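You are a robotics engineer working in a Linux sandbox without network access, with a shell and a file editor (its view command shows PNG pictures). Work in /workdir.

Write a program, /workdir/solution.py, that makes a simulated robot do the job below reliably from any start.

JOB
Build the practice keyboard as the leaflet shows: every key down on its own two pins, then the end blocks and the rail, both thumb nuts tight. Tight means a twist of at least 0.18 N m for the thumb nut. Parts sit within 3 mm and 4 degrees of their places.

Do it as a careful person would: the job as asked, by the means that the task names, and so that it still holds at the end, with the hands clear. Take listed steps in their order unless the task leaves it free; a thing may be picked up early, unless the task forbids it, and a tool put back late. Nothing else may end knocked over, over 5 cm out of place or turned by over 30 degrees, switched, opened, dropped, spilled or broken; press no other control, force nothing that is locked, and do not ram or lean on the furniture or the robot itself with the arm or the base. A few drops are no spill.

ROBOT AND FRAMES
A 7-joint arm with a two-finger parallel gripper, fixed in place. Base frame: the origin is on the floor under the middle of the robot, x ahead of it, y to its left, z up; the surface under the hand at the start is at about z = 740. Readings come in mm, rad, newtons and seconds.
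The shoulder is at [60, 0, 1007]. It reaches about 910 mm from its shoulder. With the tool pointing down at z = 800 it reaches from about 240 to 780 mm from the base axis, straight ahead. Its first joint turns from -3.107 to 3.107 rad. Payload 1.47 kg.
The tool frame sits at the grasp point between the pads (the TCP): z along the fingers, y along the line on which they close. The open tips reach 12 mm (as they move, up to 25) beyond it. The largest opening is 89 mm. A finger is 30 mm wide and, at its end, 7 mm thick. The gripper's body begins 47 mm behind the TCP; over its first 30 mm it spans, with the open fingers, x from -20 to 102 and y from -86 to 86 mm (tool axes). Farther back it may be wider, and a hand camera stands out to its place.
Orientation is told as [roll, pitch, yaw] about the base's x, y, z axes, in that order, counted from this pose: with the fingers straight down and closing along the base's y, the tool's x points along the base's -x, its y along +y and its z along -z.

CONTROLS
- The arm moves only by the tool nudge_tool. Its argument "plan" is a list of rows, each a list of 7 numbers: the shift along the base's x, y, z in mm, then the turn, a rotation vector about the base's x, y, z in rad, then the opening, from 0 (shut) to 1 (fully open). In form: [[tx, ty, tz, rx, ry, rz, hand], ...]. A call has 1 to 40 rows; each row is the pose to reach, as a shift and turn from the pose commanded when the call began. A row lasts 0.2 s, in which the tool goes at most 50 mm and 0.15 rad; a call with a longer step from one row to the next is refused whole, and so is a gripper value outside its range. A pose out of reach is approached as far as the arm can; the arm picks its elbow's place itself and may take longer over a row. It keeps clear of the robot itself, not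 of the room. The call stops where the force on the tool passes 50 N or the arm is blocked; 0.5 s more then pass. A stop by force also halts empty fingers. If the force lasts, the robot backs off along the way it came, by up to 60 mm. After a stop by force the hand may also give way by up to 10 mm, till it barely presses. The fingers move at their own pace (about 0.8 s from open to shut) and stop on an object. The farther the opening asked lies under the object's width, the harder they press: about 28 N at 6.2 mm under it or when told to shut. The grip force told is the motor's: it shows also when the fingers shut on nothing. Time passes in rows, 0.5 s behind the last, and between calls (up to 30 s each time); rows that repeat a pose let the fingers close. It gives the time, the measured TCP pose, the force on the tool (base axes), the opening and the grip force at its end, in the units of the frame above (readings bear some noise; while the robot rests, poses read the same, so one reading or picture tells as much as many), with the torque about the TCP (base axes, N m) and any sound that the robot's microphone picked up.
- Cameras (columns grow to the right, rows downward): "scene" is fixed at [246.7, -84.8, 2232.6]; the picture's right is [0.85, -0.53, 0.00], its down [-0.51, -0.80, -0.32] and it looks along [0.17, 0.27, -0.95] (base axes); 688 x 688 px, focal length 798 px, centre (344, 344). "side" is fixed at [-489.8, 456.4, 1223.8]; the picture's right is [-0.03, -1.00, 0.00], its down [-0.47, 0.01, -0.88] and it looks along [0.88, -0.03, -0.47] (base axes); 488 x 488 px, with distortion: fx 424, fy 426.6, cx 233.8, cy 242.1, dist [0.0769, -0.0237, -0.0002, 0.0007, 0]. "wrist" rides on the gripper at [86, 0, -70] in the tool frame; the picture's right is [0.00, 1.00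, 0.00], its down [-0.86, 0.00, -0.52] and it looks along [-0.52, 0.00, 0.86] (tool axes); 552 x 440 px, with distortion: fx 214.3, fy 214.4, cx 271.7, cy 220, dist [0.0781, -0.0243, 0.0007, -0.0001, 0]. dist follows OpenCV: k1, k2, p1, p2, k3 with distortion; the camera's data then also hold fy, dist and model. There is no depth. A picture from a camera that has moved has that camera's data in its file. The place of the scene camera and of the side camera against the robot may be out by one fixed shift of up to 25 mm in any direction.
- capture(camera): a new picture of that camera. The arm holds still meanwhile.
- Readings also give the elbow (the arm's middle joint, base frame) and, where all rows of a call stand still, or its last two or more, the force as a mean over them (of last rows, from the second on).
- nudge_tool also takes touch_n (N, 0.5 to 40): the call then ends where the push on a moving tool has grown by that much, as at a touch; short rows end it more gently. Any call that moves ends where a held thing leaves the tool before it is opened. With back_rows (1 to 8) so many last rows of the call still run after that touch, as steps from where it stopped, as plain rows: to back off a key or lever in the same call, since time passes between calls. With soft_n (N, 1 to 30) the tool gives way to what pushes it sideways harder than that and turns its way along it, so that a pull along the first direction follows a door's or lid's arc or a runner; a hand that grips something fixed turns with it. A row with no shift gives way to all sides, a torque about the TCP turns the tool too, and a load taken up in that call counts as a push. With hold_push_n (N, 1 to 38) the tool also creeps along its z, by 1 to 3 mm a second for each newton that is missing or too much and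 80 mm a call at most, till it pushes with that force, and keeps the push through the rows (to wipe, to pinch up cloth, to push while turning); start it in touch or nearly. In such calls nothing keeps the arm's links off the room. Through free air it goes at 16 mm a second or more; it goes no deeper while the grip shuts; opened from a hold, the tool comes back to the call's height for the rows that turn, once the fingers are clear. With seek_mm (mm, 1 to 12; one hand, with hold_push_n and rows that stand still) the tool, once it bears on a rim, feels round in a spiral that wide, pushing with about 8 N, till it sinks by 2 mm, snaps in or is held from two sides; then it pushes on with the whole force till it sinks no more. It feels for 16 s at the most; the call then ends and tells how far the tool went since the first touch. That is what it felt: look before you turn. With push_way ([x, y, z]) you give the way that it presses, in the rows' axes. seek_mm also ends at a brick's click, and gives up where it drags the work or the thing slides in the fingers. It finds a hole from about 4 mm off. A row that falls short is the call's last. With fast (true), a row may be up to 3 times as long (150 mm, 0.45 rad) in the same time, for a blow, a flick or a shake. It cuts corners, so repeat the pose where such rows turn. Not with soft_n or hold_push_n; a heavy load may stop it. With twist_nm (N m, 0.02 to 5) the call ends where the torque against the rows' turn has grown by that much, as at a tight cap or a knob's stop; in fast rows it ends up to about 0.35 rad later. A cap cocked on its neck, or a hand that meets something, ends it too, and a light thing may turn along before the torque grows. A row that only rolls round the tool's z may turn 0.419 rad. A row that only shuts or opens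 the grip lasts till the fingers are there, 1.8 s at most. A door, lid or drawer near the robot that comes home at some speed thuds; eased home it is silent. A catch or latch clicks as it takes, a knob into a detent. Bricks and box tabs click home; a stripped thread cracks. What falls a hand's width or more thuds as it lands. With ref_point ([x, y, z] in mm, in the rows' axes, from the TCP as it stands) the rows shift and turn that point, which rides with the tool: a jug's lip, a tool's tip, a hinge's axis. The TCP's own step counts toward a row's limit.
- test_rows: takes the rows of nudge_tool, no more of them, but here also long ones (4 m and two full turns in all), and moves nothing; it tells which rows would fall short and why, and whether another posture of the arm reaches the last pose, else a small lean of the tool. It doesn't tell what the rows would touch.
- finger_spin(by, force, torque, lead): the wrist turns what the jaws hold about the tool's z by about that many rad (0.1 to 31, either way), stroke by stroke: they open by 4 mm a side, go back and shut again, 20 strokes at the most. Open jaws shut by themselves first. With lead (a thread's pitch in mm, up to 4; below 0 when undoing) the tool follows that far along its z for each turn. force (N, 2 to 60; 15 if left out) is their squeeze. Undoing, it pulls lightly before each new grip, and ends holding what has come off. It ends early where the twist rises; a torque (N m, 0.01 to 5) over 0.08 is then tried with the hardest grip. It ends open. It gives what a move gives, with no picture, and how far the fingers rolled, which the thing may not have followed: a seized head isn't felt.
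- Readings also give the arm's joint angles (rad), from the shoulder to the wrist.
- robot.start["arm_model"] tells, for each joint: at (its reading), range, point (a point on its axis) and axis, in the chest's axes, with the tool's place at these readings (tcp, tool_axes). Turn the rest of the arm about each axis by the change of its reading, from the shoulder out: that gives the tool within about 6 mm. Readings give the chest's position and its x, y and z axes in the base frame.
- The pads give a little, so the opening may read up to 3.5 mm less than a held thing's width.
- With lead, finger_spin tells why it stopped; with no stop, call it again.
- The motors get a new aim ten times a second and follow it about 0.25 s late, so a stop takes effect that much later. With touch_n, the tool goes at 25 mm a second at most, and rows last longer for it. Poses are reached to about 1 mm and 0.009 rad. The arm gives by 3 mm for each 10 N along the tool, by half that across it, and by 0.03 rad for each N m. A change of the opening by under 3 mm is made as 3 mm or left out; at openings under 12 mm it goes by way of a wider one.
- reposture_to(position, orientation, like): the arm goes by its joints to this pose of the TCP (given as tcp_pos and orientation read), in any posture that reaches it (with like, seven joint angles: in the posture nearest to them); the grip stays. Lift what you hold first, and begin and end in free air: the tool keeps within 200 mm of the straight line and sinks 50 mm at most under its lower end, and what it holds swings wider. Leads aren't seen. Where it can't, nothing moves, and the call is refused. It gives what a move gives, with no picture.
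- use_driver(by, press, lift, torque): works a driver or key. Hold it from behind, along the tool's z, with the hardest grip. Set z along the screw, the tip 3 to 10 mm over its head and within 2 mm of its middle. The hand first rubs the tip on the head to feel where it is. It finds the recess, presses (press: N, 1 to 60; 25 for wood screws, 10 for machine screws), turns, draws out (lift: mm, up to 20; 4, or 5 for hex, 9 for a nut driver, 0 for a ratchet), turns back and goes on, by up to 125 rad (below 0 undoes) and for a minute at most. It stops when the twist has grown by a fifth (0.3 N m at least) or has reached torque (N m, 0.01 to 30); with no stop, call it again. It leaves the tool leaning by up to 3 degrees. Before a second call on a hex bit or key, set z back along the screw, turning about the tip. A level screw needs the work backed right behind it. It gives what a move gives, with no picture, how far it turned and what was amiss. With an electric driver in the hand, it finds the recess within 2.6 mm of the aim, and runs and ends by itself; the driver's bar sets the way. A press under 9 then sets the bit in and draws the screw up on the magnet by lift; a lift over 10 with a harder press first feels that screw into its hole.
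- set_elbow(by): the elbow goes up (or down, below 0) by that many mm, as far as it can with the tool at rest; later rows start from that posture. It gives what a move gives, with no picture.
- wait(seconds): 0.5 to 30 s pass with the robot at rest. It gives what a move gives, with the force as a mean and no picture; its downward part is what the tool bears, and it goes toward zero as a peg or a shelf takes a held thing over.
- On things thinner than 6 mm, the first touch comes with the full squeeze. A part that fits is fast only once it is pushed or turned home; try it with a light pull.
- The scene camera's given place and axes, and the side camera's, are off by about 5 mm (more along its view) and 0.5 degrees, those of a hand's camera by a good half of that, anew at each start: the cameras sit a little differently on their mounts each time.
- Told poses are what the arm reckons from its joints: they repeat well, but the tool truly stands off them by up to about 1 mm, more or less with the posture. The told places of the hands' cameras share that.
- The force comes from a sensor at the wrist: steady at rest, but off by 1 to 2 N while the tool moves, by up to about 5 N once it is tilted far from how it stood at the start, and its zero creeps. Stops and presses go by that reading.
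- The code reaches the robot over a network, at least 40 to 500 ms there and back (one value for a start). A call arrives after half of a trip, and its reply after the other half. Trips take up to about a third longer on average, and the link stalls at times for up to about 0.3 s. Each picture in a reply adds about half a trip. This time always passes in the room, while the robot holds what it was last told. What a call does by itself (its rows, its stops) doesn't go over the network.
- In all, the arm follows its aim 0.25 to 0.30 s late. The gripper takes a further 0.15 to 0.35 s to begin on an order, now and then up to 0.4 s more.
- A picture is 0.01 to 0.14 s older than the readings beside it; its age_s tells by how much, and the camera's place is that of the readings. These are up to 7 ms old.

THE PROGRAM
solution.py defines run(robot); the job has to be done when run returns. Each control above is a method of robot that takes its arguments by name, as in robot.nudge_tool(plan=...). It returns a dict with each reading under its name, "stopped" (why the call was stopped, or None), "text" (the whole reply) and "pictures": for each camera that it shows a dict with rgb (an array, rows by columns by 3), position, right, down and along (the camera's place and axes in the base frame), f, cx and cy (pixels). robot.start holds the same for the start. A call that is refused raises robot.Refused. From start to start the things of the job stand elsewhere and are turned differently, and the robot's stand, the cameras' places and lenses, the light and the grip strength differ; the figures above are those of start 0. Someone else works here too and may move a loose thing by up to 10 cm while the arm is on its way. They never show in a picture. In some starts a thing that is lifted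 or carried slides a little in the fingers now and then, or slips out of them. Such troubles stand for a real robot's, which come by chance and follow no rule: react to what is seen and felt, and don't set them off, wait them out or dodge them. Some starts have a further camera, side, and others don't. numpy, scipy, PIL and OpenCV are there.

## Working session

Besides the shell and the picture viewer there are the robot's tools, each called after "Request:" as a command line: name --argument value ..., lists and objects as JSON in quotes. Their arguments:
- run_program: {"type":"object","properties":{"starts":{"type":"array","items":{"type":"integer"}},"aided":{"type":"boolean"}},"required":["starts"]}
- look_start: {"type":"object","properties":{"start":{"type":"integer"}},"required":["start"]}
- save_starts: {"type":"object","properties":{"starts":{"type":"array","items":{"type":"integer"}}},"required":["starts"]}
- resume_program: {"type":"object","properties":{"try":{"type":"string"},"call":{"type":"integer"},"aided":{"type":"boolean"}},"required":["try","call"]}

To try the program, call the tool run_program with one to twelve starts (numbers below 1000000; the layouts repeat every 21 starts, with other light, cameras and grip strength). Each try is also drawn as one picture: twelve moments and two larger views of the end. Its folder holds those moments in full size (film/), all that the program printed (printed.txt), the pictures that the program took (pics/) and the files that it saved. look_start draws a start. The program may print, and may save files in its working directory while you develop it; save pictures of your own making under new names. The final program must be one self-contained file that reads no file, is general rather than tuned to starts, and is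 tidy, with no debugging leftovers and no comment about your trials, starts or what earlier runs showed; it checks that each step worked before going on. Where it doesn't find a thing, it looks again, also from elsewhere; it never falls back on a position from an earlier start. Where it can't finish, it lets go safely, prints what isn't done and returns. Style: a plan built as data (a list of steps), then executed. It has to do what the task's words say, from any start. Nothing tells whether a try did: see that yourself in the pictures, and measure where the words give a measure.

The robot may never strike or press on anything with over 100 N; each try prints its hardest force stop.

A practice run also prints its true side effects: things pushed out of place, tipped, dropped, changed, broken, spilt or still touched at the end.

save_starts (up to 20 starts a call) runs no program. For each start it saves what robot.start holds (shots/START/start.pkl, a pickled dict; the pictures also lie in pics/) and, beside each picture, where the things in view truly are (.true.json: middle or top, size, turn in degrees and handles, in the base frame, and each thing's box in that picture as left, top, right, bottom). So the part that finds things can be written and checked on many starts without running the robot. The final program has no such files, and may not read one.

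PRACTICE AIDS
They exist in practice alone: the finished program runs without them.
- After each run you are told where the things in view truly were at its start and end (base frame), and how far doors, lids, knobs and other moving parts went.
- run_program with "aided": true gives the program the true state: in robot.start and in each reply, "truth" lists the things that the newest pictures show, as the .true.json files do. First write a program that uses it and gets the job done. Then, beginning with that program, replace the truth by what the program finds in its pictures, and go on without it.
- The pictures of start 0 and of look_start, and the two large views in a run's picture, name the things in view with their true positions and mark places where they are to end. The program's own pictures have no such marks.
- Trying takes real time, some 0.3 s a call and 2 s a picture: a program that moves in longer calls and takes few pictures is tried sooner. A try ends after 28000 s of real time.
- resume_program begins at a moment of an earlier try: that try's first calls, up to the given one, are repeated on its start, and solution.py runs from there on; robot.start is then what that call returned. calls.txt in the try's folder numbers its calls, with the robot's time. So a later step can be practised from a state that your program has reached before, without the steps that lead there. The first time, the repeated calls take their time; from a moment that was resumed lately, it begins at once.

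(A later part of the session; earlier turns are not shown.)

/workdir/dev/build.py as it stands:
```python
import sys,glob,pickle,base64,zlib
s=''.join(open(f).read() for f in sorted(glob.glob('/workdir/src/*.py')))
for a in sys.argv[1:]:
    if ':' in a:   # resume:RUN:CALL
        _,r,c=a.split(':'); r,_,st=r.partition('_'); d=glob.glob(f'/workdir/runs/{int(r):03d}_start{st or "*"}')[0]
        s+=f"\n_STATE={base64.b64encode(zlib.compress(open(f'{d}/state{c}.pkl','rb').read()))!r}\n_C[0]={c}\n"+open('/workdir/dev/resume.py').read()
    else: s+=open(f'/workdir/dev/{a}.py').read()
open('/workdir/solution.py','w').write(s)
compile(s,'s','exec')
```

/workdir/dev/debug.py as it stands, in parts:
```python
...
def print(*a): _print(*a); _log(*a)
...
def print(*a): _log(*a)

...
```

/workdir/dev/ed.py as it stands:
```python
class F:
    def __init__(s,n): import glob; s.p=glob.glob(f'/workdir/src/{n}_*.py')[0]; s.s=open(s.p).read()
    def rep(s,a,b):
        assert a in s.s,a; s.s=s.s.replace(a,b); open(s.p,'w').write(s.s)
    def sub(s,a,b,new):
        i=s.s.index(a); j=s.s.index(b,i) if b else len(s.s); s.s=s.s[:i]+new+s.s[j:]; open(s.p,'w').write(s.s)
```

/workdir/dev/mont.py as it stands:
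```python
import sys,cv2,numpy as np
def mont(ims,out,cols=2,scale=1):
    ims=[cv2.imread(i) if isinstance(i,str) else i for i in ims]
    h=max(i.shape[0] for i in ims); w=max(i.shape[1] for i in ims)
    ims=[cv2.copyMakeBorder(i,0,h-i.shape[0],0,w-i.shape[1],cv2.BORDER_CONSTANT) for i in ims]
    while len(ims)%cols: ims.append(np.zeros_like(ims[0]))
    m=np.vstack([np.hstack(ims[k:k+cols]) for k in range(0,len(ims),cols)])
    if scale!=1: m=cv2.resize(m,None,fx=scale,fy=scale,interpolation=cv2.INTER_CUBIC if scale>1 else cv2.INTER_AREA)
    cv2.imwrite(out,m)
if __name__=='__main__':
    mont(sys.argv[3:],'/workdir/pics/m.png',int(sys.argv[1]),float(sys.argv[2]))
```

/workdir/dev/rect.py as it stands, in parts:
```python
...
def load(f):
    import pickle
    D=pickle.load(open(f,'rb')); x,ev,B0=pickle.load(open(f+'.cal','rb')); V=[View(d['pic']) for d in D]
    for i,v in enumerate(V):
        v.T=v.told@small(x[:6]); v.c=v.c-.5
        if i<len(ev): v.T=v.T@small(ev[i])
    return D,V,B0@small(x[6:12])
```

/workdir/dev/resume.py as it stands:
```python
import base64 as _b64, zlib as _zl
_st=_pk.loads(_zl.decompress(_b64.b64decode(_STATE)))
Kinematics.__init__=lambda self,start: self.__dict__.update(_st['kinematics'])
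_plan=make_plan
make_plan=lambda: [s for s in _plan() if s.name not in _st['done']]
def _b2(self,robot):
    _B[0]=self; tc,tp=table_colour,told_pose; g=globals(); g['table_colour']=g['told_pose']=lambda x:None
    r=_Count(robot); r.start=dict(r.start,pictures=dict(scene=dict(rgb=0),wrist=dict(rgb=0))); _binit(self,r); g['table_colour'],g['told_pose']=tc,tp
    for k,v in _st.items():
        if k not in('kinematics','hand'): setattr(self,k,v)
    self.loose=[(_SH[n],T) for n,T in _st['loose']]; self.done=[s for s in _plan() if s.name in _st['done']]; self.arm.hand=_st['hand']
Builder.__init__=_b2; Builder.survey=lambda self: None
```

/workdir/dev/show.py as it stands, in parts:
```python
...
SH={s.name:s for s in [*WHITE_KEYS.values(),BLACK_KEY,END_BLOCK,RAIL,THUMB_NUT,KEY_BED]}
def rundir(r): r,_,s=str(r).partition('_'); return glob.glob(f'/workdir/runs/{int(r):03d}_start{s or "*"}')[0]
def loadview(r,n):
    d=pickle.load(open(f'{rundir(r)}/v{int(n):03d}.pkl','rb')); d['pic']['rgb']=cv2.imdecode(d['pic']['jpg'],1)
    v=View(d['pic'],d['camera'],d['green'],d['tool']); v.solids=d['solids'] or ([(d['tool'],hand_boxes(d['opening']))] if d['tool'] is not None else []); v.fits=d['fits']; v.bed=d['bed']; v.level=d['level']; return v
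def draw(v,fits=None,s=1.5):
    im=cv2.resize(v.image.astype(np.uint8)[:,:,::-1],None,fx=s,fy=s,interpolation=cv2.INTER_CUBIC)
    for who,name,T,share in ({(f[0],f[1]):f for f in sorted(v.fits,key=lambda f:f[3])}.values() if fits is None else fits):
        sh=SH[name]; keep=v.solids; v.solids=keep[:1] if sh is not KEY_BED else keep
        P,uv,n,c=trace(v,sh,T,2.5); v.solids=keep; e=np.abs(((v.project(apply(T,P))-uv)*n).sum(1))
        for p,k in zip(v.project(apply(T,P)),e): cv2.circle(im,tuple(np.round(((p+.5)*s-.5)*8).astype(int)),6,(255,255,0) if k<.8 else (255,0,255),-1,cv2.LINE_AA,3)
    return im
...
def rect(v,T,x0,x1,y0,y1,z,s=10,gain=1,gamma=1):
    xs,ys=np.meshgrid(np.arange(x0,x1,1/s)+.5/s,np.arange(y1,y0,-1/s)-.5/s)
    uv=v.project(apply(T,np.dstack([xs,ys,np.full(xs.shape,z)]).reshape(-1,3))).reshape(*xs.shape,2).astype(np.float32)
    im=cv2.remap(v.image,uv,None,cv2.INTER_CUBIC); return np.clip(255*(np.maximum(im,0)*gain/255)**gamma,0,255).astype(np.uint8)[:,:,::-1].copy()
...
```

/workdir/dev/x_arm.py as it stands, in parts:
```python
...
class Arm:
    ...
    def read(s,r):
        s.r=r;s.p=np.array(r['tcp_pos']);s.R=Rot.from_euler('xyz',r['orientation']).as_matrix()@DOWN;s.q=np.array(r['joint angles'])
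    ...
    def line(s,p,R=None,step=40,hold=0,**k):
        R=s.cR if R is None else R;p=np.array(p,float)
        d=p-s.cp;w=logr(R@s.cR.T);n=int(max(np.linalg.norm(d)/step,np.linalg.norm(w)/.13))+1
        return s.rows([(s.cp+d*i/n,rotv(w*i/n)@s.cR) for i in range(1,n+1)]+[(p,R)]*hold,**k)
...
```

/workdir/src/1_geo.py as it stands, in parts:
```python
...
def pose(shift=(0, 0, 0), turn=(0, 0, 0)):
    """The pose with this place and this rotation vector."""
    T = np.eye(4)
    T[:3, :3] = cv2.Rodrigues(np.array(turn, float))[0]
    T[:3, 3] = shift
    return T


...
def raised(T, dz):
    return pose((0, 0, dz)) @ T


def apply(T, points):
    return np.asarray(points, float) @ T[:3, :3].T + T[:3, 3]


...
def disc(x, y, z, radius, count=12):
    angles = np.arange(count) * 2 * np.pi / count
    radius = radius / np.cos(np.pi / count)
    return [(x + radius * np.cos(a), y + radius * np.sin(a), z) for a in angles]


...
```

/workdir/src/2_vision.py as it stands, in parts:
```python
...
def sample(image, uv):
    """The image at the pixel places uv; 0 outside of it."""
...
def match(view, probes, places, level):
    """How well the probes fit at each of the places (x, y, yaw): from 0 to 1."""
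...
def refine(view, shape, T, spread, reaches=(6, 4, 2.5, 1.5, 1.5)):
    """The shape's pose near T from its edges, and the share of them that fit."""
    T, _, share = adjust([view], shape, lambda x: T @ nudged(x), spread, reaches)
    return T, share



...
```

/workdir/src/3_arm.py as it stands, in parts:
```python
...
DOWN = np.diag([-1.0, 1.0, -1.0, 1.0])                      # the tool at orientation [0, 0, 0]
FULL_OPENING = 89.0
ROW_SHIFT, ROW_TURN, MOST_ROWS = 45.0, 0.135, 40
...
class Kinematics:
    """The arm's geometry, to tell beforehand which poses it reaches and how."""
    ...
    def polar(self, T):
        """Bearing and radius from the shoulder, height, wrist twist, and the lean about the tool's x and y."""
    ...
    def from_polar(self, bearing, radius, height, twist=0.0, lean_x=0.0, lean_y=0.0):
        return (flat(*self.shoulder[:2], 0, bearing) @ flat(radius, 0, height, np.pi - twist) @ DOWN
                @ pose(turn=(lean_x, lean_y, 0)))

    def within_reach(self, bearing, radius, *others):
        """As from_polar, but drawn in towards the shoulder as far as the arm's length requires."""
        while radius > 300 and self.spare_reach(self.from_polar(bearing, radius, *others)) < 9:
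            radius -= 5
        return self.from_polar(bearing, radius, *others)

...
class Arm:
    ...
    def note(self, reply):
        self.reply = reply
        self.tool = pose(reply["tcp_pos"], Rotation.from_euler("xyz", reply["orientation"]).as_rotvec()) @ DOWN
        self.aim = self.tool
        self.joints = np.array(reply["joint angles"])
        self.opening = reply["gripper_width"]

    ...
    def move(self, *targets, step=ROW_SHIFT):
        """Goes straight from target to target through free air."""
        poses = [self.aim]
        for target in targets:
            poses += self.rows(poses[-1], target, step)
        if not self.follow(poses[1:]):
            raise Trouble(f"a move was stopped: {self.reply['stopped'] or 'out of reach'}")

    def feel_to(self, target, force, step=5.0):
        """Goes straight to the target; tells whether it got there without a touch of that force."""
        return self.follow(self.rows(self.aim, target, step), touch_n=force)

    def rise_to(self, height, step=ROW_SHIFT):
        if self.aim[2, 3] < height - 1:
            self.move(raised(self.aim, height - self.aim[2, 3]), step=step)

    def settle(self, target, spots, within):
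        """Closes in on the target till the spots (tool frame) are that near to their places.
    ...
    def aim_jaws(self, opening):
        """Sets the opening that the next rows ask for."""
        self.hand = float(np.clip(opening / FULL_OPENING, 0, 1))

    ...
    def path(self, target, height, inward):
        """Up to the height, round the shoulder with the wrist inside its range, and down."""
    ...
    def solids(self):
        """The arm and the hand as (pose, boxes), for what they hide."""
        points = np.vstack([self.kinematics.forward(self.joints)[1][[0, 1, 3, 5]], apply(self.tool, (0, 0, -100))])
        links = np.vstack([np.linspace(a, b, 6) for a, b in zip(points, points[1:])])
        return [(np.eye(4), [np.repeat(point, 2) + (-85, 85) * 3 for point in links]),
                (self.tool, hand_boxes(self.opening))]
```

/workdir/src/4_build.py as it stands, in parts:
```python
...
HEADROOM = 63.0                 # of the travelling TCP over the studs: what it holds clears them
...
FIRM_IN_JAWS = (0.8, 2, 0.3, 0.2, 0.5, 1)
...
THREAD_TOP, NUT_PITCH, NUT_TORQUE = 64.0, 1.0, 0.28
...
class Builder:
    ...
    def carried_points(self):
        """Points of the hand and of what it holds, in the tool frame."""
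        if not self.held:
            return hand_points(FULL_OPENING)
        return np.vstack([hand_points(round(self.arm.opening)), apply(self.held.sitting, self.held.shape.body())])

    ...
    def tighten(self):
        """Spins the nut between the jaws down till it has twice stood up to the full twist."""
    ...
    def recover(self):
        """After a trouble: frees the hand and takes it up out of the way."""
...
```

```bash
cd /workdir && python3 dev/rep.py 18_5 18_0 18_12 18_2 | cut -c1-600
```

```text
## 018_start5

  key C@15: ('it is no longer where it was seen',) 51.0 call 20
  key F@100: rp | rp
  key G@150: 45 sightings
  left end block@386: SLID [-0.0, -1.8, 0.0] [0.0, -0.0, -0.0] opening 29.9 view 114 | reached 70.8 k0 | SLID [0.0, 1.9, 0.0] [-0.0, 0.0, -0.001] opening 29.9 view 115 | reached 22.0 k1 | SLID [-0.0, 2.2, 0.0] [0.0, -0.0, 0.0] opening 29.9 view 116
  right end block@418: 118 sightings | 129 sightings | SLID [-0.0, -2.2, 0.0] [-0.0, -0.0, -0.006] opening 29.9 view 133 | reached 69.3 k0 | reached 21.6 k1 | SLID [-0.3, 0.8, 2.2] [-0.008, -0.001, -0.002] opening 29.9 view 142
  left thumb nut@521: 19.0 | 15.7 | 3.19T | 5.76T
  right thumb nut@551: 19.0 | 15.7 | 3.19T | 3.42T
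  seats 18 max miss 1.43 min share 0.63 proud -0.6 0.7  last right thumb nut call 551 t 1272.9 real 1519 | The keyboard is built.
## 018_start0

  : rp
  key C@15: rp | DROP 28 | NOTE found 10 C 2.36 [360.0, 383.0, 1.0] up [-0.0, -0.0, 1.0] yaw -129 s 8
  key F@121: SLID [-0.0, -2.0, 2.5] [-0.049, 0.0, -0.001] opening 12.0 view 39
  key G@167: 47 sightings | DROP 178 | NOTE found 50 G 2.1 [125.0, 336.0, 1.0] up [-0.03, -0.0, 1.0] yaw -43 s 9
  key F sharp@354: SLID [0.1, 0.2, 1.8] [0.002, -0.0, 0.002] opening 12.0 view 100
  key G sharp@381: rp | DROP 396 | NOTE found 107 black key 1.39 [837.0, -64.0, 1.0] up [-0.0, 0.01, 1.0] yaw -53 s 7 | rp | SLID [0.1, 0.9, 1.5] [0.012, 0.0, 0.001] opening 12.0 view 122
  left end block@487: DROP 499 | NOTE found 135 end block 2.1 [803.0, 99.0, -0.0] up [0.01, -0.02, 1.0] yaw -134 s 6 | SLID [0.3, -2.0, 0.5] [-0.007, 0.001, 0.004] opening 30.0 view 148
  right end block@559: SLID [0.6, -2.2, 1.7] [-0.016, 0.001, 0.003] opening 30.0 view 155 | reached 29.6 k0 | reached 22.7 k1 | SLID [0.0, 2.2, 1.0] [0.018, 0.0, 0.001] opening 30.0 view 164
  rail@616: SLID [0.1, -1.4, 0.7] [0.002, 0.001, 0.001] opening 22.0 view 171
  left thumb nut@645: 18.1 | 15.7 | 6.31T | 0.0T
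  right thumb nut@677: SLID [0.0, 0.8, -2.9] [0.009, -0.0, -0.0] opening 24.0 view 183 | reached 69.6 k0 | reached 64.7 k1 | 18.8 | 15.7 | 3.17T | 0.01T
  seats 18 max miss 1.3 min share 0.65 proud -1.0 1.1  last right thumb nut call 677 t 1576.3 real 1795 | The keyboard is built.
## 018_start12

  key E@76: DROP 86 | NOTE found 25 E 2.12 [511.0, 52.0, 0.0] up [0.07, -0.01, 1.0] yaw 135 s 9
  key G@153: 43 sightings
  key B@207: 60 sightings | SLID [-0.2, -1.1, -5.1] [-0.062, -0.0, 0.001] opening 22.3 view 65 | SLID [0.1, -0.7, -1.8] [-0.012, -0.0, -0.001] opening 22.3 view 67 | 70 sightings | 73 sightings
  key D sharp@328: SLID [-0.1, -0.3, -2.4] [-0.032, 0.0, -0.0] opening 11.9 view 103
  key F sharp@374: DROP 395 | rp | NOTE found 115 black key 1.55 [269.0, 459.0, 0.0] up [0.02, 0.0, 1.0] yaw 66 s 9
  left end block@487: ('it is not felt down in its seat',) 1116.9 call 517 | NOTE found 148 end block 1.04 [542.0, 417.0, 16.0] up [0.24, 0.0, 0.97] yaw -42 s 9 | NOTE take for rest [0] [0.71, 649.84, 802.1, 1.44, -0.24, 0.0] 29.6 | NOTE found 155 end block 2.2 [675.0, 278.0, 1.0] up [0.05, -0.01, 1.0] yaw -149 s 8 | ('it is not felt down in its seat',) 1280.4 call 578 | NOTE found 166 end block 0.98 [542.0, 417.0, 16.0] up [0.3, 0.01, 0.95] yaw -42 s 11 | NOTE take for rest [0] [0.72, 649.9, 804.08, -1.69, 0.22, -0.01] 29.6 | NOTE found 173 end block 2.26 [672.0, 279.0, 1.0] up [0.08, 0.0, 1.
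  right end block@702: reached 58.2 k0 | reached 35.7 k1 | reached 21.5 k2 | SLID [-0.4, -0.7, -1.6] [-0.025, -0.002, -0.004] opening 29.9 view 210
  rail@743: SLID [0.1, 0.7, -4.7] [0.04, 0.0, 0.002] opening 22.0 view 215
  left thumb nut@769: 18.8 | 15.5 | 4.73T | 0.01T
  right thumb nut@800: 18.5 | 15.7 | 3.84T | 0.01T
  seats 21 max miss 1.44 min share 0.61 proud 1.5 3.1  last right thumb nut call 800 t 1985.6 real 2231 | The keyboard is built.
## 018_start2

  key C@14: reached 43.5 k0 | reached 22.6 k1
  key A@158: 45 sightings
  left end block@387: SLID [0.0, 2.5, 0.0] [-0.0, 0.0, 0.002] opening 30.0 view 110 | rp | SLID [0.0, -1.6, 0.0] [0.0, 0.0, 0.001] opening 30.0 view 118
  right end block@440: rp
  rail@497: 138 sightings | 139 sightings
  left thumb nut@526: 19.0 | 15.7 | 3.19T | 0.01T
  right thumb nut@556: 19.1 | 15.7 | 2.56T | 0.01T
  seats 18 max miss 1.17 min share 0.72 proud 0.5 1.3  last right thumb nut call 556 t 1159.5 real 1315 | The keyboard is built.
```

```bash
cd /workdir && cat > solution.py <<'E'
import numpy as np
def run(robot):
    def go(a,h,n=3):
        r=robot.nudge_tool(plan=[[0,0,0,0,0,a,h]]*n); return r
    def sweep(step,n):
        r=go(0,0,8); y0=r['orientation'][2]; t0=r['ft_torque'][2]; out=[]
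        print('grip',r['finger_force'],r['gripper_width'],r['ft_force'],r['ft_torque'])
        for i in range(n):
            r=go(step,0); out.append(f"{r['orientation'][2]-y0:.3f}:{r['ft_torque'][2]-t0:.2f}")
            if abs(r['ft_torque'][2]-t0)>0.33: break
        print(' '.join(out)); r=go(0,0.42,4); go(y0-r['orientation'][2] if abs(y0-r['orientation'][2])<.4 else 0,0.42,4)
    sweep(-0.02,12)
    for f in (15,30,30):
        r=robot.finger_spin(by=31,torque=0.28,lead=1,force=f); print(f,r['stopped'],r['text'].split('\n')[-3:],r['clock'])
    sweep(-0.02,12)
    sweep(0.02,14)
E
```

```text
(no output)
```

Request:
resume_program --try "018_start5" --call 542

```text
start 5: the program ran to its end; ended at 1388 s after 50 calls; force stops 0; side effects: none; picture: runs/020_start5/film.png
truly, at the start (base frame, mm): key bed middle [500.0, 115.0, 776.0], turned -97.0 degrees; red dot piano key middle [404.0, 415.0, 750.0], turned 177.0 degrees; orange dot piano key middle [518.0, -178.0, 750.0], turned -3.0 degrees; yellow dot piano key middle [371.0, -209.0, 750.0], turned -13.0 degrees; green dot piano key middle [642.0, 440.0, 750.0], turned -84.0 degrees; blue dot piano key middle [292.0, 376.0, 750.0], turned 0.0 degrees; purple dot piano key middle [273.0, -189.0, 750.0], turned 163.0 degrees; pink dot piano key middle [470.0, 376.0, 750.0], turned 178.0 degrees; wide red dot piano key middle [651.0, -281.0, 750.0], turned -177.0 degrees; black piano key middle [345.0, 345.0, 755.0], turned -169.0 degrees; black piano key middle [517.0, 355.0, 755.0], turned -176.0 degrees; black piano key middle [345.0, -59.0, 755.0], turned -95.0 degrees; black piano key middle [664.0, -53.0, 755.0], turned 176.0 degrees; black piano key middle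 [445.0, -152.0, 755.0], turned -3.0 degrees; end block middle [567.0, 610.0, 755.0], turned -123.0 degrees; end block middle [522.0, -399.0, 755.0], turned 138.0 degrees
truly, at the end (base frame, mm): key bed middle [500.0, 115.0, 776.0], turned -97.0 degrees; red dot piano key middle [511.0, 196.0, 772.0], turned -97.0 degrees; orange dot piano key middle [508.0, 173.0, 772.0], turned -97.0 degrees; yellow dot piano key middle [505.0, 150.0, 772.0], turned -97.0 degrees; green dot piano key middle [502.0, 126.0, 772.0], turned -97.0 degrees; blue dot piano key middle [499.0, 103.0, 772.0], turned -97.0 degrees; purple dot piano key middle [496.0, 80.0, 772.0], turned -97.0 degrees; pink dot piano key middle [494.0, 57.0, 772.0], turned -97.0 degrees; wide red dot piano key middle [491.0, 34.0, 772.0], turned -97.0 degrees; black piano key middle [521.0, 62.0, 777.0], turned -97.0 degrees; black piano key middle [527.0, 115.0, 777.0], turned -97.0 degrees; black piano key middle [536.0, 184.0, 777.0], turned -97.0 degrees; black piano key middle [532.0, 156.0, 777.0], turned -97.0 degrees; black piano key middle [524.0, 88.0, 777.0], turned -97.0 degrees; end block middle [486.0, 5.0, 770.0], turned -97.0 degrees; end block middle [513.0, 224.0, 770.0], turned -97.0 degrees
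grip 22.4 24.4 [1.4, -0.8, 0.1] [0.2, 0.16, 0.14]
6.267:0.08 6.246:0.07 6.225:0.02 6.210:0.08 6.187:0.09 6.166:0.03 6.145:0.09 6.123:0.06 6.105:0.01 6.082:0.01 6.065:0.05 6.042:0.00
15 the twist at the wrist rose to the torque asked for ['fingers rolled: 3.299', 'strokes: 4', 'stopped: the twist at the wrist rose to the torque asked for'] 1254.5
30 the twist at the wrist rose to the torque asked for ['fingers rolled: 12.846', 'strokes: 8', 'stopped: the twist at the wrist rose to the torque asked for'] 1323.8
30 the twist at the wrist rose to the torque asked for ['fingers rolled: 0.0', 'strokes: 2', 'stopped: the twist at the wrist rose to the torque asked for'] 1336.2
grip 22.0 23.9 [1.0, -1.2, 0.1] [0.2, 0.15, -0.03]
-0.011:0.16 -0.031:0.18 -0.053:0.30 -0.073:0.19 -0.094:0.28 -0.115:0.16 -0.133:0.20 -0.153:0.16 -0.176:0.11 -0.194:0.27 -0.217:0.16 -0.235:0.24
grip 22.1 23.9 [-0.4, -0.6, 0.9] [0.18, 0.26, -0.06]
0.011:-0.16 0.034:-0.16 0.051:-0.22 0.075:-0.19 0.091:-0.14 0.115:-0.09 0.133:-0.18 0.156:-0.07 0.175:-0.08 0.192:-0.17 0.215:-0.12 0.240:-0.16 0.254:-0.14 0.278:-0.11
```

```bash
cd /workdir
python3 - <<'E'
import sys; sys.path.insert(0,'dev')
from ed import F
f=F(4)
f.rep("THREAD_TOP, NUT_PITCH, NUT_TORQUE = 64.0, 1.0, 0.28","THREAD_TOP, NUT_PITCH = 64.0, 1.0\nNUT_TORQUES = (0.28,) * 4 + (0.25,) * 3 + (0.22,) * 4       # asked for in turn, as weak fingers slip")
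f.rep('''        for _ in range(10):
            self.arm.note(self.robot.finger_spin(by=31, torque=NUT_TORQUE, lead=NUT_PITCH))''','''        for torque in NUT_TORQUES:
            self.arm.note(self.robot.finger_spin(by=31, torque=torque, lead=NUT_PITCH))''')
f.rep("twice stood up to the full twist","twice stood up to the twist")
E
grep -n "view 11[2-6]\|fit 11[2-6]" runs/018_start5/log.txt | cut -c1-160; python3 dev/show.py 18_5 114 115
```

```text
417:    view 112 held_view t 755.1 call 397
418:      fit 112 measure_held end block [-0.0, -0.09, 0.18, 0.08, -0.0, -0.31] 0.9
420:    view 113 held_view t 760.4 call 399
421:      fit 113 measure_held end block [0.02, -1.53, 0.28, 0.06, 0.03, -0.06] 0.76
422:      fit 113 measure_held end block [0.01, 0.0, 0.55, -0.01, 0.03, -0.07] 0.95
423:      fit 113 measure_bed keyboard [0.05, -1.27, 0.28, 0.02, 0.05, 0.26] 0.82
424:    view 114 held_view t 762.8 call 401
425:      fit 114 measure_held end block [-0.0, -1.85, -0.04, 0.01, -0.0, -0.02] 0.79
426:      fit 114 measure_held end block [0.0, -1.82, -0.14, 0.17, -0.01, -0.02] 0.79
427:      fit 114 measure_held end block [-0.02, -2.38, 4.71, 0.03, 0.03, -0.01] 0.73
428:      SLID [-0.0, -1.8, 0.0] [0.0, -0.0, -0.0] opening 29.9 view 114
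429:      fit 114 measure_bed keyboard [0.13, 0.03, 0.24, 0.05, 0.03, 0.01] 0.81
433:    view 115 held_view t 769.6 call 406
434:      fit 115 measure_held end block [0.03, 1.97, 0.19, 0.09, 0.01, -0.06] 0.94
435:      SLID [0.0, 1.9, 0.0] [-0.0, 0.0, -0.001] opening 29.9 view 115
436:      fit 115 measure_bed keyboard [-0.09, 0.18, 0.28, 0.03, 0.05, 0.03] 0.77
439:    view 116 held_view t 782.7 call 410
440:      fit 116 measure_held end block [-0.01, 2.27, 0.15, 0.06, -0.02, 0.01] 0.79
441:      fit 116 measure_held end block [0.0, 2.48, 0.21, 0.47, -0.02, -0.03] 0.81
442:      fit 116 measure_held end block [0.0, 2.5, 5.07, 0.6, -0.03, -0.02] 0.82
443:      SLID [-0.0, 2.2, 0.0] [0.0, -0.0, 0.0] opening 29.9 view 116Traceback (most recent call last):
  File "/workdir/dev/show.py", line 17, in <module>
    r=sys.argv[1]; ns=sys.argv[2:]; mont([draw(loadview(r,n),s=1.5 if len(ns)<5 else 1.1) for n in ns],'/workdir/pics/m.png',2 if len(ns)<5 else 3)
                                          ~~~~^^^^^^^^^^^^^^^^^^^^^^^^^^^^^^^^^^^^^^^^^^^
  File "/workdir/dev/show.py", line 12, in draw
    sh=SH[name]; keep=v.solids; v.solids=keep[:1] if sh is not KEY_BED else keep
       ~~^^^^^^
KeyError: 'keyboard'
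```

View /workdir/pics/m.png

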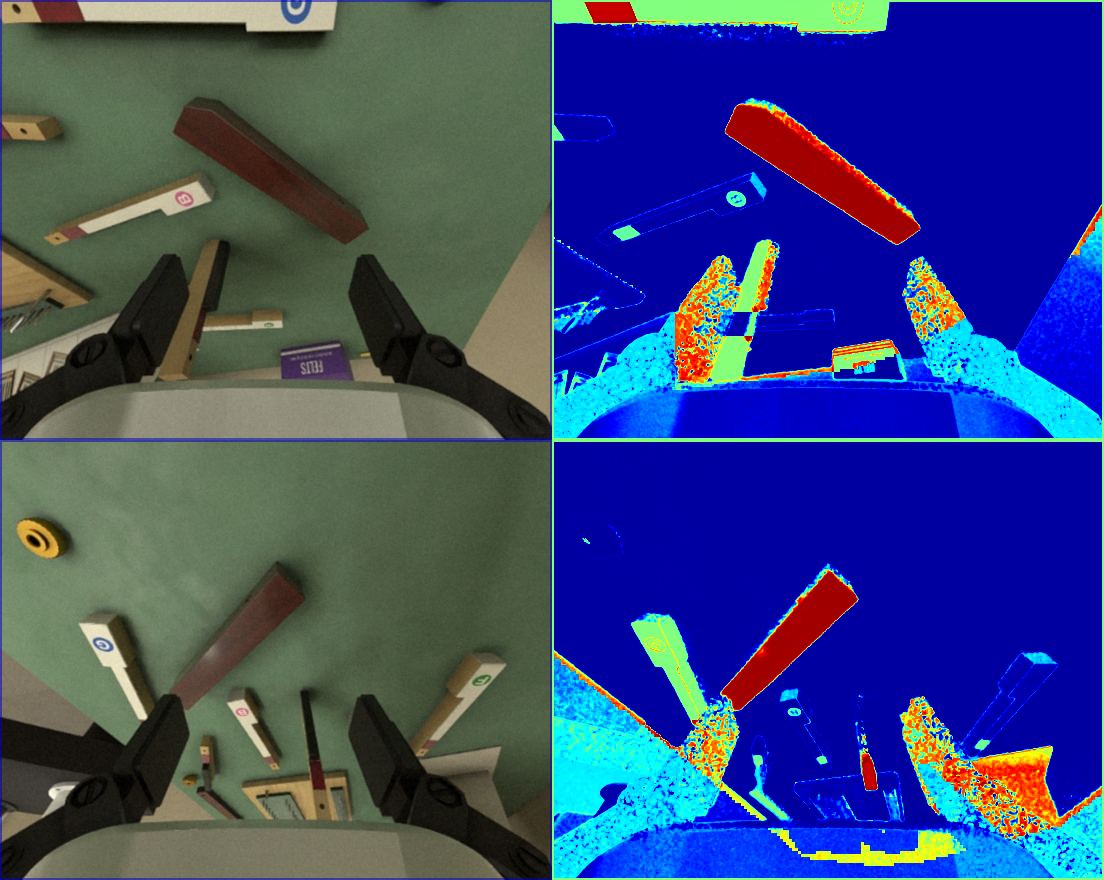

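```bash
cd /workdir && sed -i "s/        sh=SH\[name\]; keep=v.solids/        if name not in SH: continue\n        sh=SH[name]; keep=v.solids/" dev/show.py && cat > /tmp/b1.py <<'E'
import sys; sys.path.insert(0,'/workdir/dev')
from show import *
ims=[]
for n in (113,114,115,116):
    v=loadview('18_5',n); im=draw(v,s=4); ims.append(im[0:800,700:1500])
mont([cv2.resize(i,None,fx=.6,fy=.6,interpolation=cv2.INTER_AREA) for i in ims],'/workdir/pics/m.png',2)
E
python3 /tmp/b1.py
```

```text
(no output)
```

View /workdir/pics/m.png

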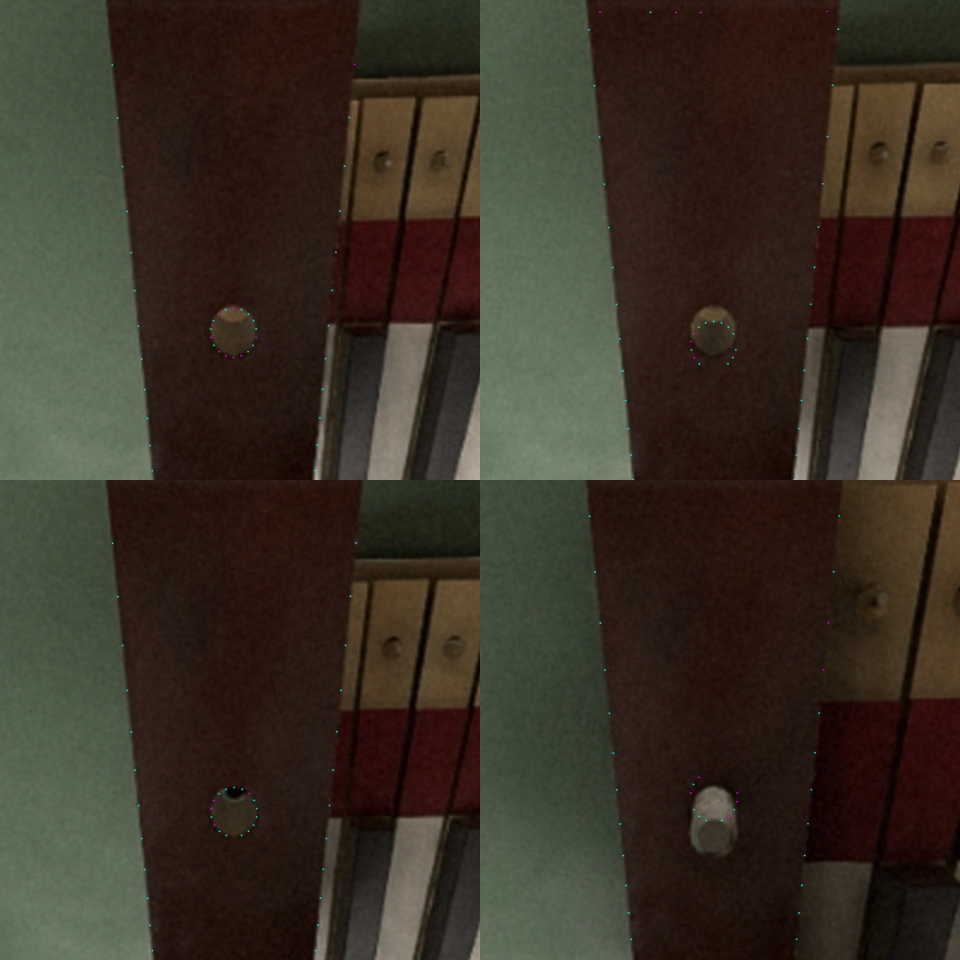

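```bash
cd /workdir && cp -r src src_v18b && python3 - <<'E'
import sys; sys.path.insert(0,'dev')
from ed import F
f=F(2)
f.rep('''        rows = colours == colour
        inner = sample(view.chance[colour], line[rows] - 1.8 * outward[rows, None])
        outer = sample(view.chance[colour], line[rows] + 1.8 * outward[rows, None])
        fitting[rows] = (0.1 + inner) * (1.4 - outer)
''','''        rows, likeness = colours == colour, view.chance[colour]
        sides = line[rows] + np.reshape((-1.8, 1.8), (2, 1, 1, 1)) * outward[rows, None]
        if colour == "hole" and NEWHOLE:
            # Anything may show in a hole; its rim is the edge that has the part's own top outside.
            top = np.median(sample(view.image, uv[rows] + 3 * outward[rows]), axis=0)
            inner, outer = norm(sample(view.image, sides) - top, axis=3) + 2
            fitting[rows] = (inner / (inner + outer)) ** 4
        else:
            inner, outer = sample(likeness, sides)
            fitting[rows] = (0.1 + inner) * (1.4 - outer)
''')
E
cat > /tmp/b2.py <<'E'
import sys,re; sys.path.insert(0,'/workdir/dev')
import show
from show import *
from collections import defaultdict
res=defaultdict(list)
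for r in ('18_5','18_0','18_2','18_12','16_3','16_7','16_18'):
    L=open(rundir(r)+'/log.txt').read().split('\n'); groups=[]; down=False
    for l in L:
        if l.startswith('== step') or 'TROUBLE' in l or 'view' in l and 'held_view' not in l and l.startswith('    view'): groups.append([]); down=False
        if 'reached' in l: w=l.split(); down=float(w[1])<float(w[5])+2.5
        m=re.match(r'    view (\d+) held_view',l)
        if m and not down: groups[-1].append(int(m[1]))
    for g in groups:
        vs=[loadview(r,n) for n in g]; vs=[v for v in vs if any(f[0]=='measure_held' for f in v.fits)]
        if len(vs)<2: continue
        f=max((f for f in vs[0].fits if f[0]=='measure_held'),key=lambda f:f[3]); sh=SH[f[1]]; sit=inv(vs[0].tool)@f[2]
        kind='white' if sh.dot else sh.name
        for new in (0,1):
            show.NEWHOLE=new; hs=[]; ss=[]
            for v in vs:
                v.solids=v.solids[:1]
                for dy in (-1.5,0,1.5):
                    T,s=refine(v,sh,v.tool@sit@pose((0,dy,0)),FIRM_IN_JAWS,(6,3,1.5,1.5)); T=inv(sit)@inv(v.tool)@T
                    hole=apply(T,(0,sh.holes[0],sh.height)); eye=apply(inv(sit)@inv(v.tool),v.camera[:3,3]); hole=eye+(hole-eye)*(sh.height-eye[2])/(hole[2]-eye[2])
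                    hs.append(hole[:2]-(0,sh.holes[0])); ss.append(s)
            hs=np.array(hs); res[kind,new].append([*np.ptp(hs,0),*np.median(hs,0),np.mean(ss)] if False else [np.ptp(hs[:,0]),np.ptp(hs[:,1]),*np.median(hs,0),np.mean(ss)])
for k in sorted(res):
    a=np.array(res[k]); print(k,len(a),'spread x,y median',np.median(a[:,:2],0).round(2),'90%',np.percentile(a[:,:2],90,axis=0).round(2),'n>0.8',(a[:,1]>0.8).sum(),'bias',np.median(a[:,2:4],0).round(2),'share',a[:,4].mean().round(2))
E
time python3 /tmp/b2.py
```

```text
('black key', 0) 37 spread x,y median [0.05 0.07] 90% [0.12 0.4 ] n>0.8 2 bias [0.01 0.  ] share 0.87
('black key', 1) 37 spread x,y median [0.05 0.07] 90% [0.12 0.39] n>0.8 2 bias [0. 0.] share 0.87
('end block', 0) 21 spread x,y median [0.06 1.07] 90% [0.32 4.68] n>0.8 14 bias [ 0.01 -0.02] share 0.87
('end block', 1) 21 spread x,y median [0.05 0.27] 90% [0.32 1.47] n>0.8 5 bias [0.01 0.02] share 0.89
('rail', 0) 8 spread x,y median [0.11 1.26] 90% [0.24 1.7 ] n>0.8 6 bias [-0.03  0.  ] share 0.81
('rail', 1) 8 spread x,y median [0.14 1.71] 90% [0.32 1.97] n>0.8 7 bias [-0.02 -0.01] share 0.81
('thumb nut', 0) 15 spread x,y median [0.03 0.06] 90% [0.1  0.18] n>0.8 1 bias [0.01 0.02] share 0.95
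('thumb nut', 1) 15 spread x,y median [0.03 0.06] 90% [0.1  0.18] n>0.8 1 bias [0.01 0.02] share 0.95
('white', 0) 57 spread x,y median [0.03 0.05] 90% [0.08 0.14] n>0.8 1 bias [-0.01  0.01] share 0.97
('white', 1) 57 spread x,y median [0.03 0.05] 90% [0.08 0.14] n>0.8 1 bias [-0.01  0.01] share 0.97
real	2m7.718s
user	2m6.235s
sys	0m0.922s
```

```bash
cd /workdir && cat > /tmp/b3.py <<'E'
import sys,re; sys.path.insert(0,'/workdir/dev')
import show
from show import *
show.NEWHOLE=1
want=sys.argv[1]; ims=[]
for r in ('18_5','18_0','18_2','18_12','16_3','16_7','16_18'):
    L=open(rundir(r)+'/log.txt').read().split('\n'); groups=[]; down=False
    for l in L:
        if l.startswith('== step') or 'TROUBLE' in l or 'view' in l and 'held_view' not in l and l.startswith('    view'): groups.append([]); down=False
        if 'reached' in l: w=l.split(); down=float(w[1])<float(w[5])+2.5
        m=re.match(r'      fit (\d+) measure_held '+want,l)
        if m and not down and int(m[1]) not in groups[-1]: groups[-1].append(int(m[1]))
    for g in groups:
        vs=[loadview(r,n) for n in g]
        if len(vs)<2: continue
        f=max((f for f in vs[0].fits if f[0]=='measure_held'),key=lambda f:f[3]); sh=SH[f[1]]; sit=inv(vs[0].tool)@f[2]; out=[]; allh=[]
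        for v in vs:
            v.solids=v.solids[:1]; hs=[]
            for dy in (-1.5,0,1.5):
                T,s=refine(v,sh,v.tool@sit@pose((0,dy,0)),FIRM_IN_JAWS,(6,3,1.5,1.5)); T=inv(sit)@inv(v.tool)@T
                hole=apply(T,(0,sh.holes[0],sh.height)); eye=apply(inv(sit)@inv(v.tool),v.camera[:3,3]); hole=eye+(hole-eye)*(sh.height-eye[2])/(hole[2]-eye[2])
                hs.append(round(hole[1]-sh.holes[0],1))
            out.append(hs); allh+=hs
        if np.ptp(allh)>0.8:
            print(r,g,out)
            for v in vs[:4]+[vs[-1]]*(4-len(vs)): ims.append(rect(v,v.tool@sit,-13,13,sh.holes[0]-9,sh.holes[0]+17,sh.height,5,1.6,0.8))
mont(ims,'/workdir/pics/m.png',8)
E
python3 /tmp/b3.py rail | sed 's/np.float64//g;s/[()]//g'; cp pics/m.png pics/m1.png;  python3 /tmp/b3.py "end block" | sed 's/np.float64//g;s/[()]//g'; python3 - <<'E'
import cv2,numpy as np
a,b=cv2.imread('/workdir/pics/m1.png'),cv2.imread('/workdir/pics/m.png'); cv2.imwrite('/workdir/pics/m.png',np.vstack([a,b]))
E
```

```text
18_5 [146, 147, 148] [[-0.6, -0.1, -0.0], [-0.1, -0.1, 1.1], [-0.0, 0.0, 0.0]]
18_0 [168, 169, 170] [[-1.3, -0.7, -0.0], [-0.4, -0.4, 0.4], [-0.3, -0.3, 0.4]]
18_2 [142, 143, 144] [[-0.8, -0.0, -0.0], [-1.0, -0.1, 0.5], [-0.8, -0.0, 1.1]]
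18_12 [214, 215, 216] [[0.0, 0.0, 0.0], [-1.4, 0.3, 0.3], [0.2, 0.2, 0.2]]
16_3 [171, 172, 173] [[-0.4, -0.4, -0.1], [-0.0, 0.5, 0.5], [-0.4, 0.4, 0.4]]
16_7 [160, 161, 162] [[-0.7, -0.4, -0.3], [-0.3, -0.2, 0.2], [-0.7, -0.0, 0.0]]
16_18 [153, 154, 155] [[-0.5, -0.5, 0.0], [0.0, 0.0, -0.0], [-0.0, -0.0, 1.5]]
18_0 [142, 143, 144, 145] [[0.2, 0.3, 0.4], [-0.8, -0.6, -0.6], [0.0, 0.1, 0.2], [-0.7, -0.6, -0.2]]
16_3 [157, 158, 159, 160, 161] [[0.0, 0.1, 0.1], [0.2, 0.3, 0.3], [-0.2, -0.1, -0.1], [-0.7, -0.5, -0.3], [-0.7, -0.7, -0.6]]
16_3 [164, 165, 166] [[-0.0, -0.0, -0.0], [0.5, 1.0, 0.6], [-0.8, 0.9, 1.3]]
16_7 [114, 115, 116, 117, 118] [[-3.9, 0.4, 2.6], [-1.6, 0.2, 0.6], [-3.9, 0.6, 2.6], [-4.0, -0.1, 2.8], [-1.9, 0.4, 3.0]]
16_18 [140, 141] [[-0.0, -0.0, 0.3], [-0.6, 0.8, 0.8]]
```

View /workdir/pics/m.png

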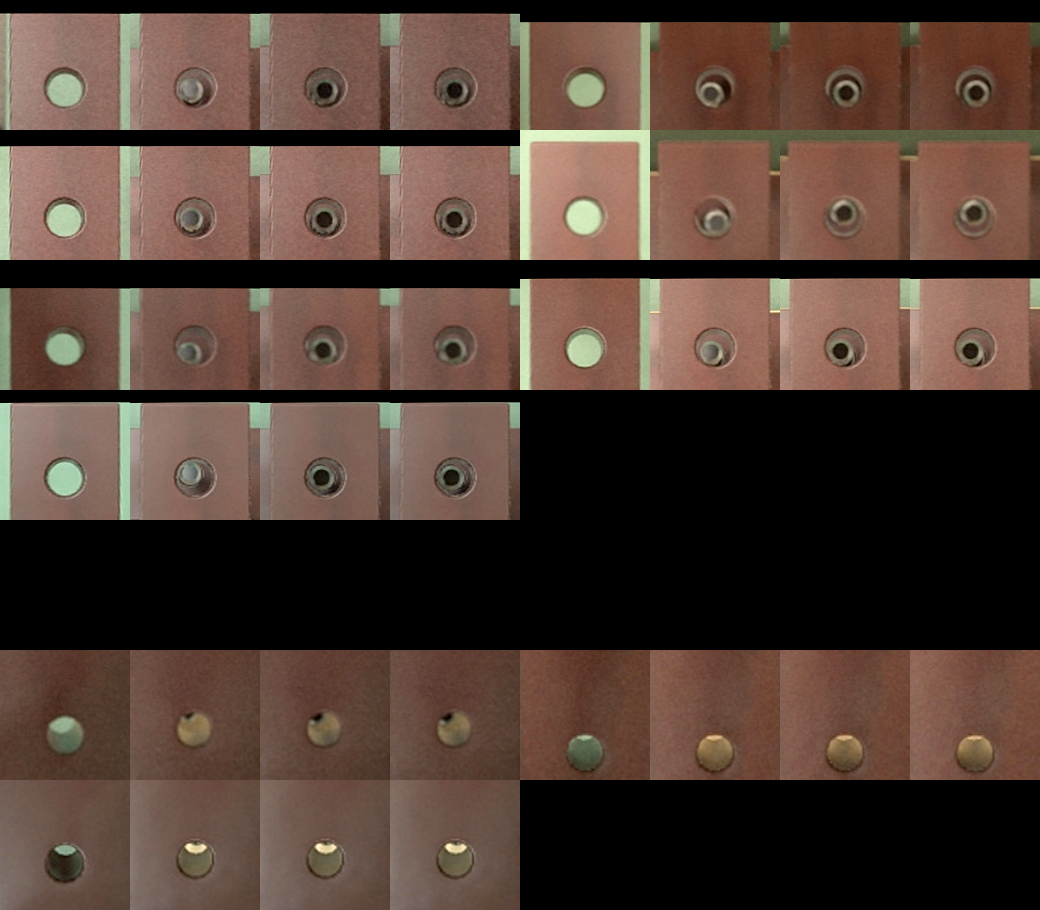

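```bash
cd /workdir && python3 - <<'E'
import sys; sys.path.insert(0,'dev')
from ed import F
f=F(2)
f.rep('if colour == "hole" and NEWHOLE:','if colour == "hole":')
f.rep("rows, likeness = colours == colour, view.chance[colour]","rows = colours == colour")
f.rep("inner, outer = sample(likeness, sides)","inner, outer = sample(view.chance[colour], sides)")
f=F(1)
f.rep('("hole", disc(0, 110.3, 12, 3.6, 18)), ("hole", disc(0, -110.3, 12, 3.6))]','("hole", disc(0, 110.3, 12, 3.9, 18)), ("hole", disc(0, -110.3, 12, 3.9))]')
f.rep("(110.3, -110.3), 3.6)","(110.3, -110.3), 3.9)")
f=F(4)
f.sub("    def withdraw(self):","def key_step",'''    def let_down(self):
        """Lowers what is in the hand till it rests on whatever is under it, and lets go."""
        if self.held:
            hanging = apply(self.arm.tool, self.carried_points())[:, 2].min() - self.level
            self.arm.feel_to(raised(self.arm.aim, -hanging - 5), 4)
            self.held = None
        self.recover()

    def withdraw(self):
        """Puts down what may still be in the hand, and leaves the hand open and high over the work."""
        for job in (self.recover, self.recover, self.let_down, self.recover):
            try:
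                job()
                self.arm.aim_jaws(FULL_OPENING)
                self.arm.rise_to(self.skyline + HEADROOM + 40)
                return
            except (Trouble, self.robot.Refused) as trouble:
                print(f"withdrawal: {trouble}")


''')
f=F(3)
f.rep('''            self.move(raised(self.aim, height - self.aim[2, 3]), step=step)''','''            station = self.kinematics.polar(self.aim)
            station[2] = height
            self.move(raised(self.aim, min(height - self.aim[2, 3], 30)), self.kinematics.within_reach(*station), step=step)''')
E
python3 dev/build.py debug
```

```text
(no output)
```

```bash
cd /workdir && python3 - <<'E'
import sys; sys.path.insert(0,'dev')
from ed import F
f=F(3)
f.sub("    def rise_to(","    def settle(",'''    def rise_to(self, height, step=ROW_SHIFT):
        bearing, radius, now, *turns = self.kinematics.polar(self.aim)
        if now < height - 1:
            stages = min(now + 30, height), height
            self.move(*(self.kinematics.within_reach(bearing, radius, z, *turns) for z in stages), step=step)

''')
E
cat > /tmp/t4.py <<'E'
import sys; sys.path.insert(0,'/workdir/dev')
from show import *
st=pickle.load(open(rundir('18_13')+'/state313.pkl','rb')); K=Kinematics.__new__(Kinematics); K.__dict__.update(st['kinematics'])
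r=np.random.default_rng(0); e=0
for i in range(300):
    T=pose((r.uniform(300,700),r.uniform(-400,400),800),(0,0,r.uniform(-3,3)))@pose(turn=(r.uniform(-1,1),r.uniform(-1,1),0))@DOWN
    e=max(e,np.abs(K.from_polar(*K.polar(T))-T).max())
print(e)
E
python3 /tmp/t4.py; python3 dev/build.py debug
```

```text
1.3540002452572253e-12
```

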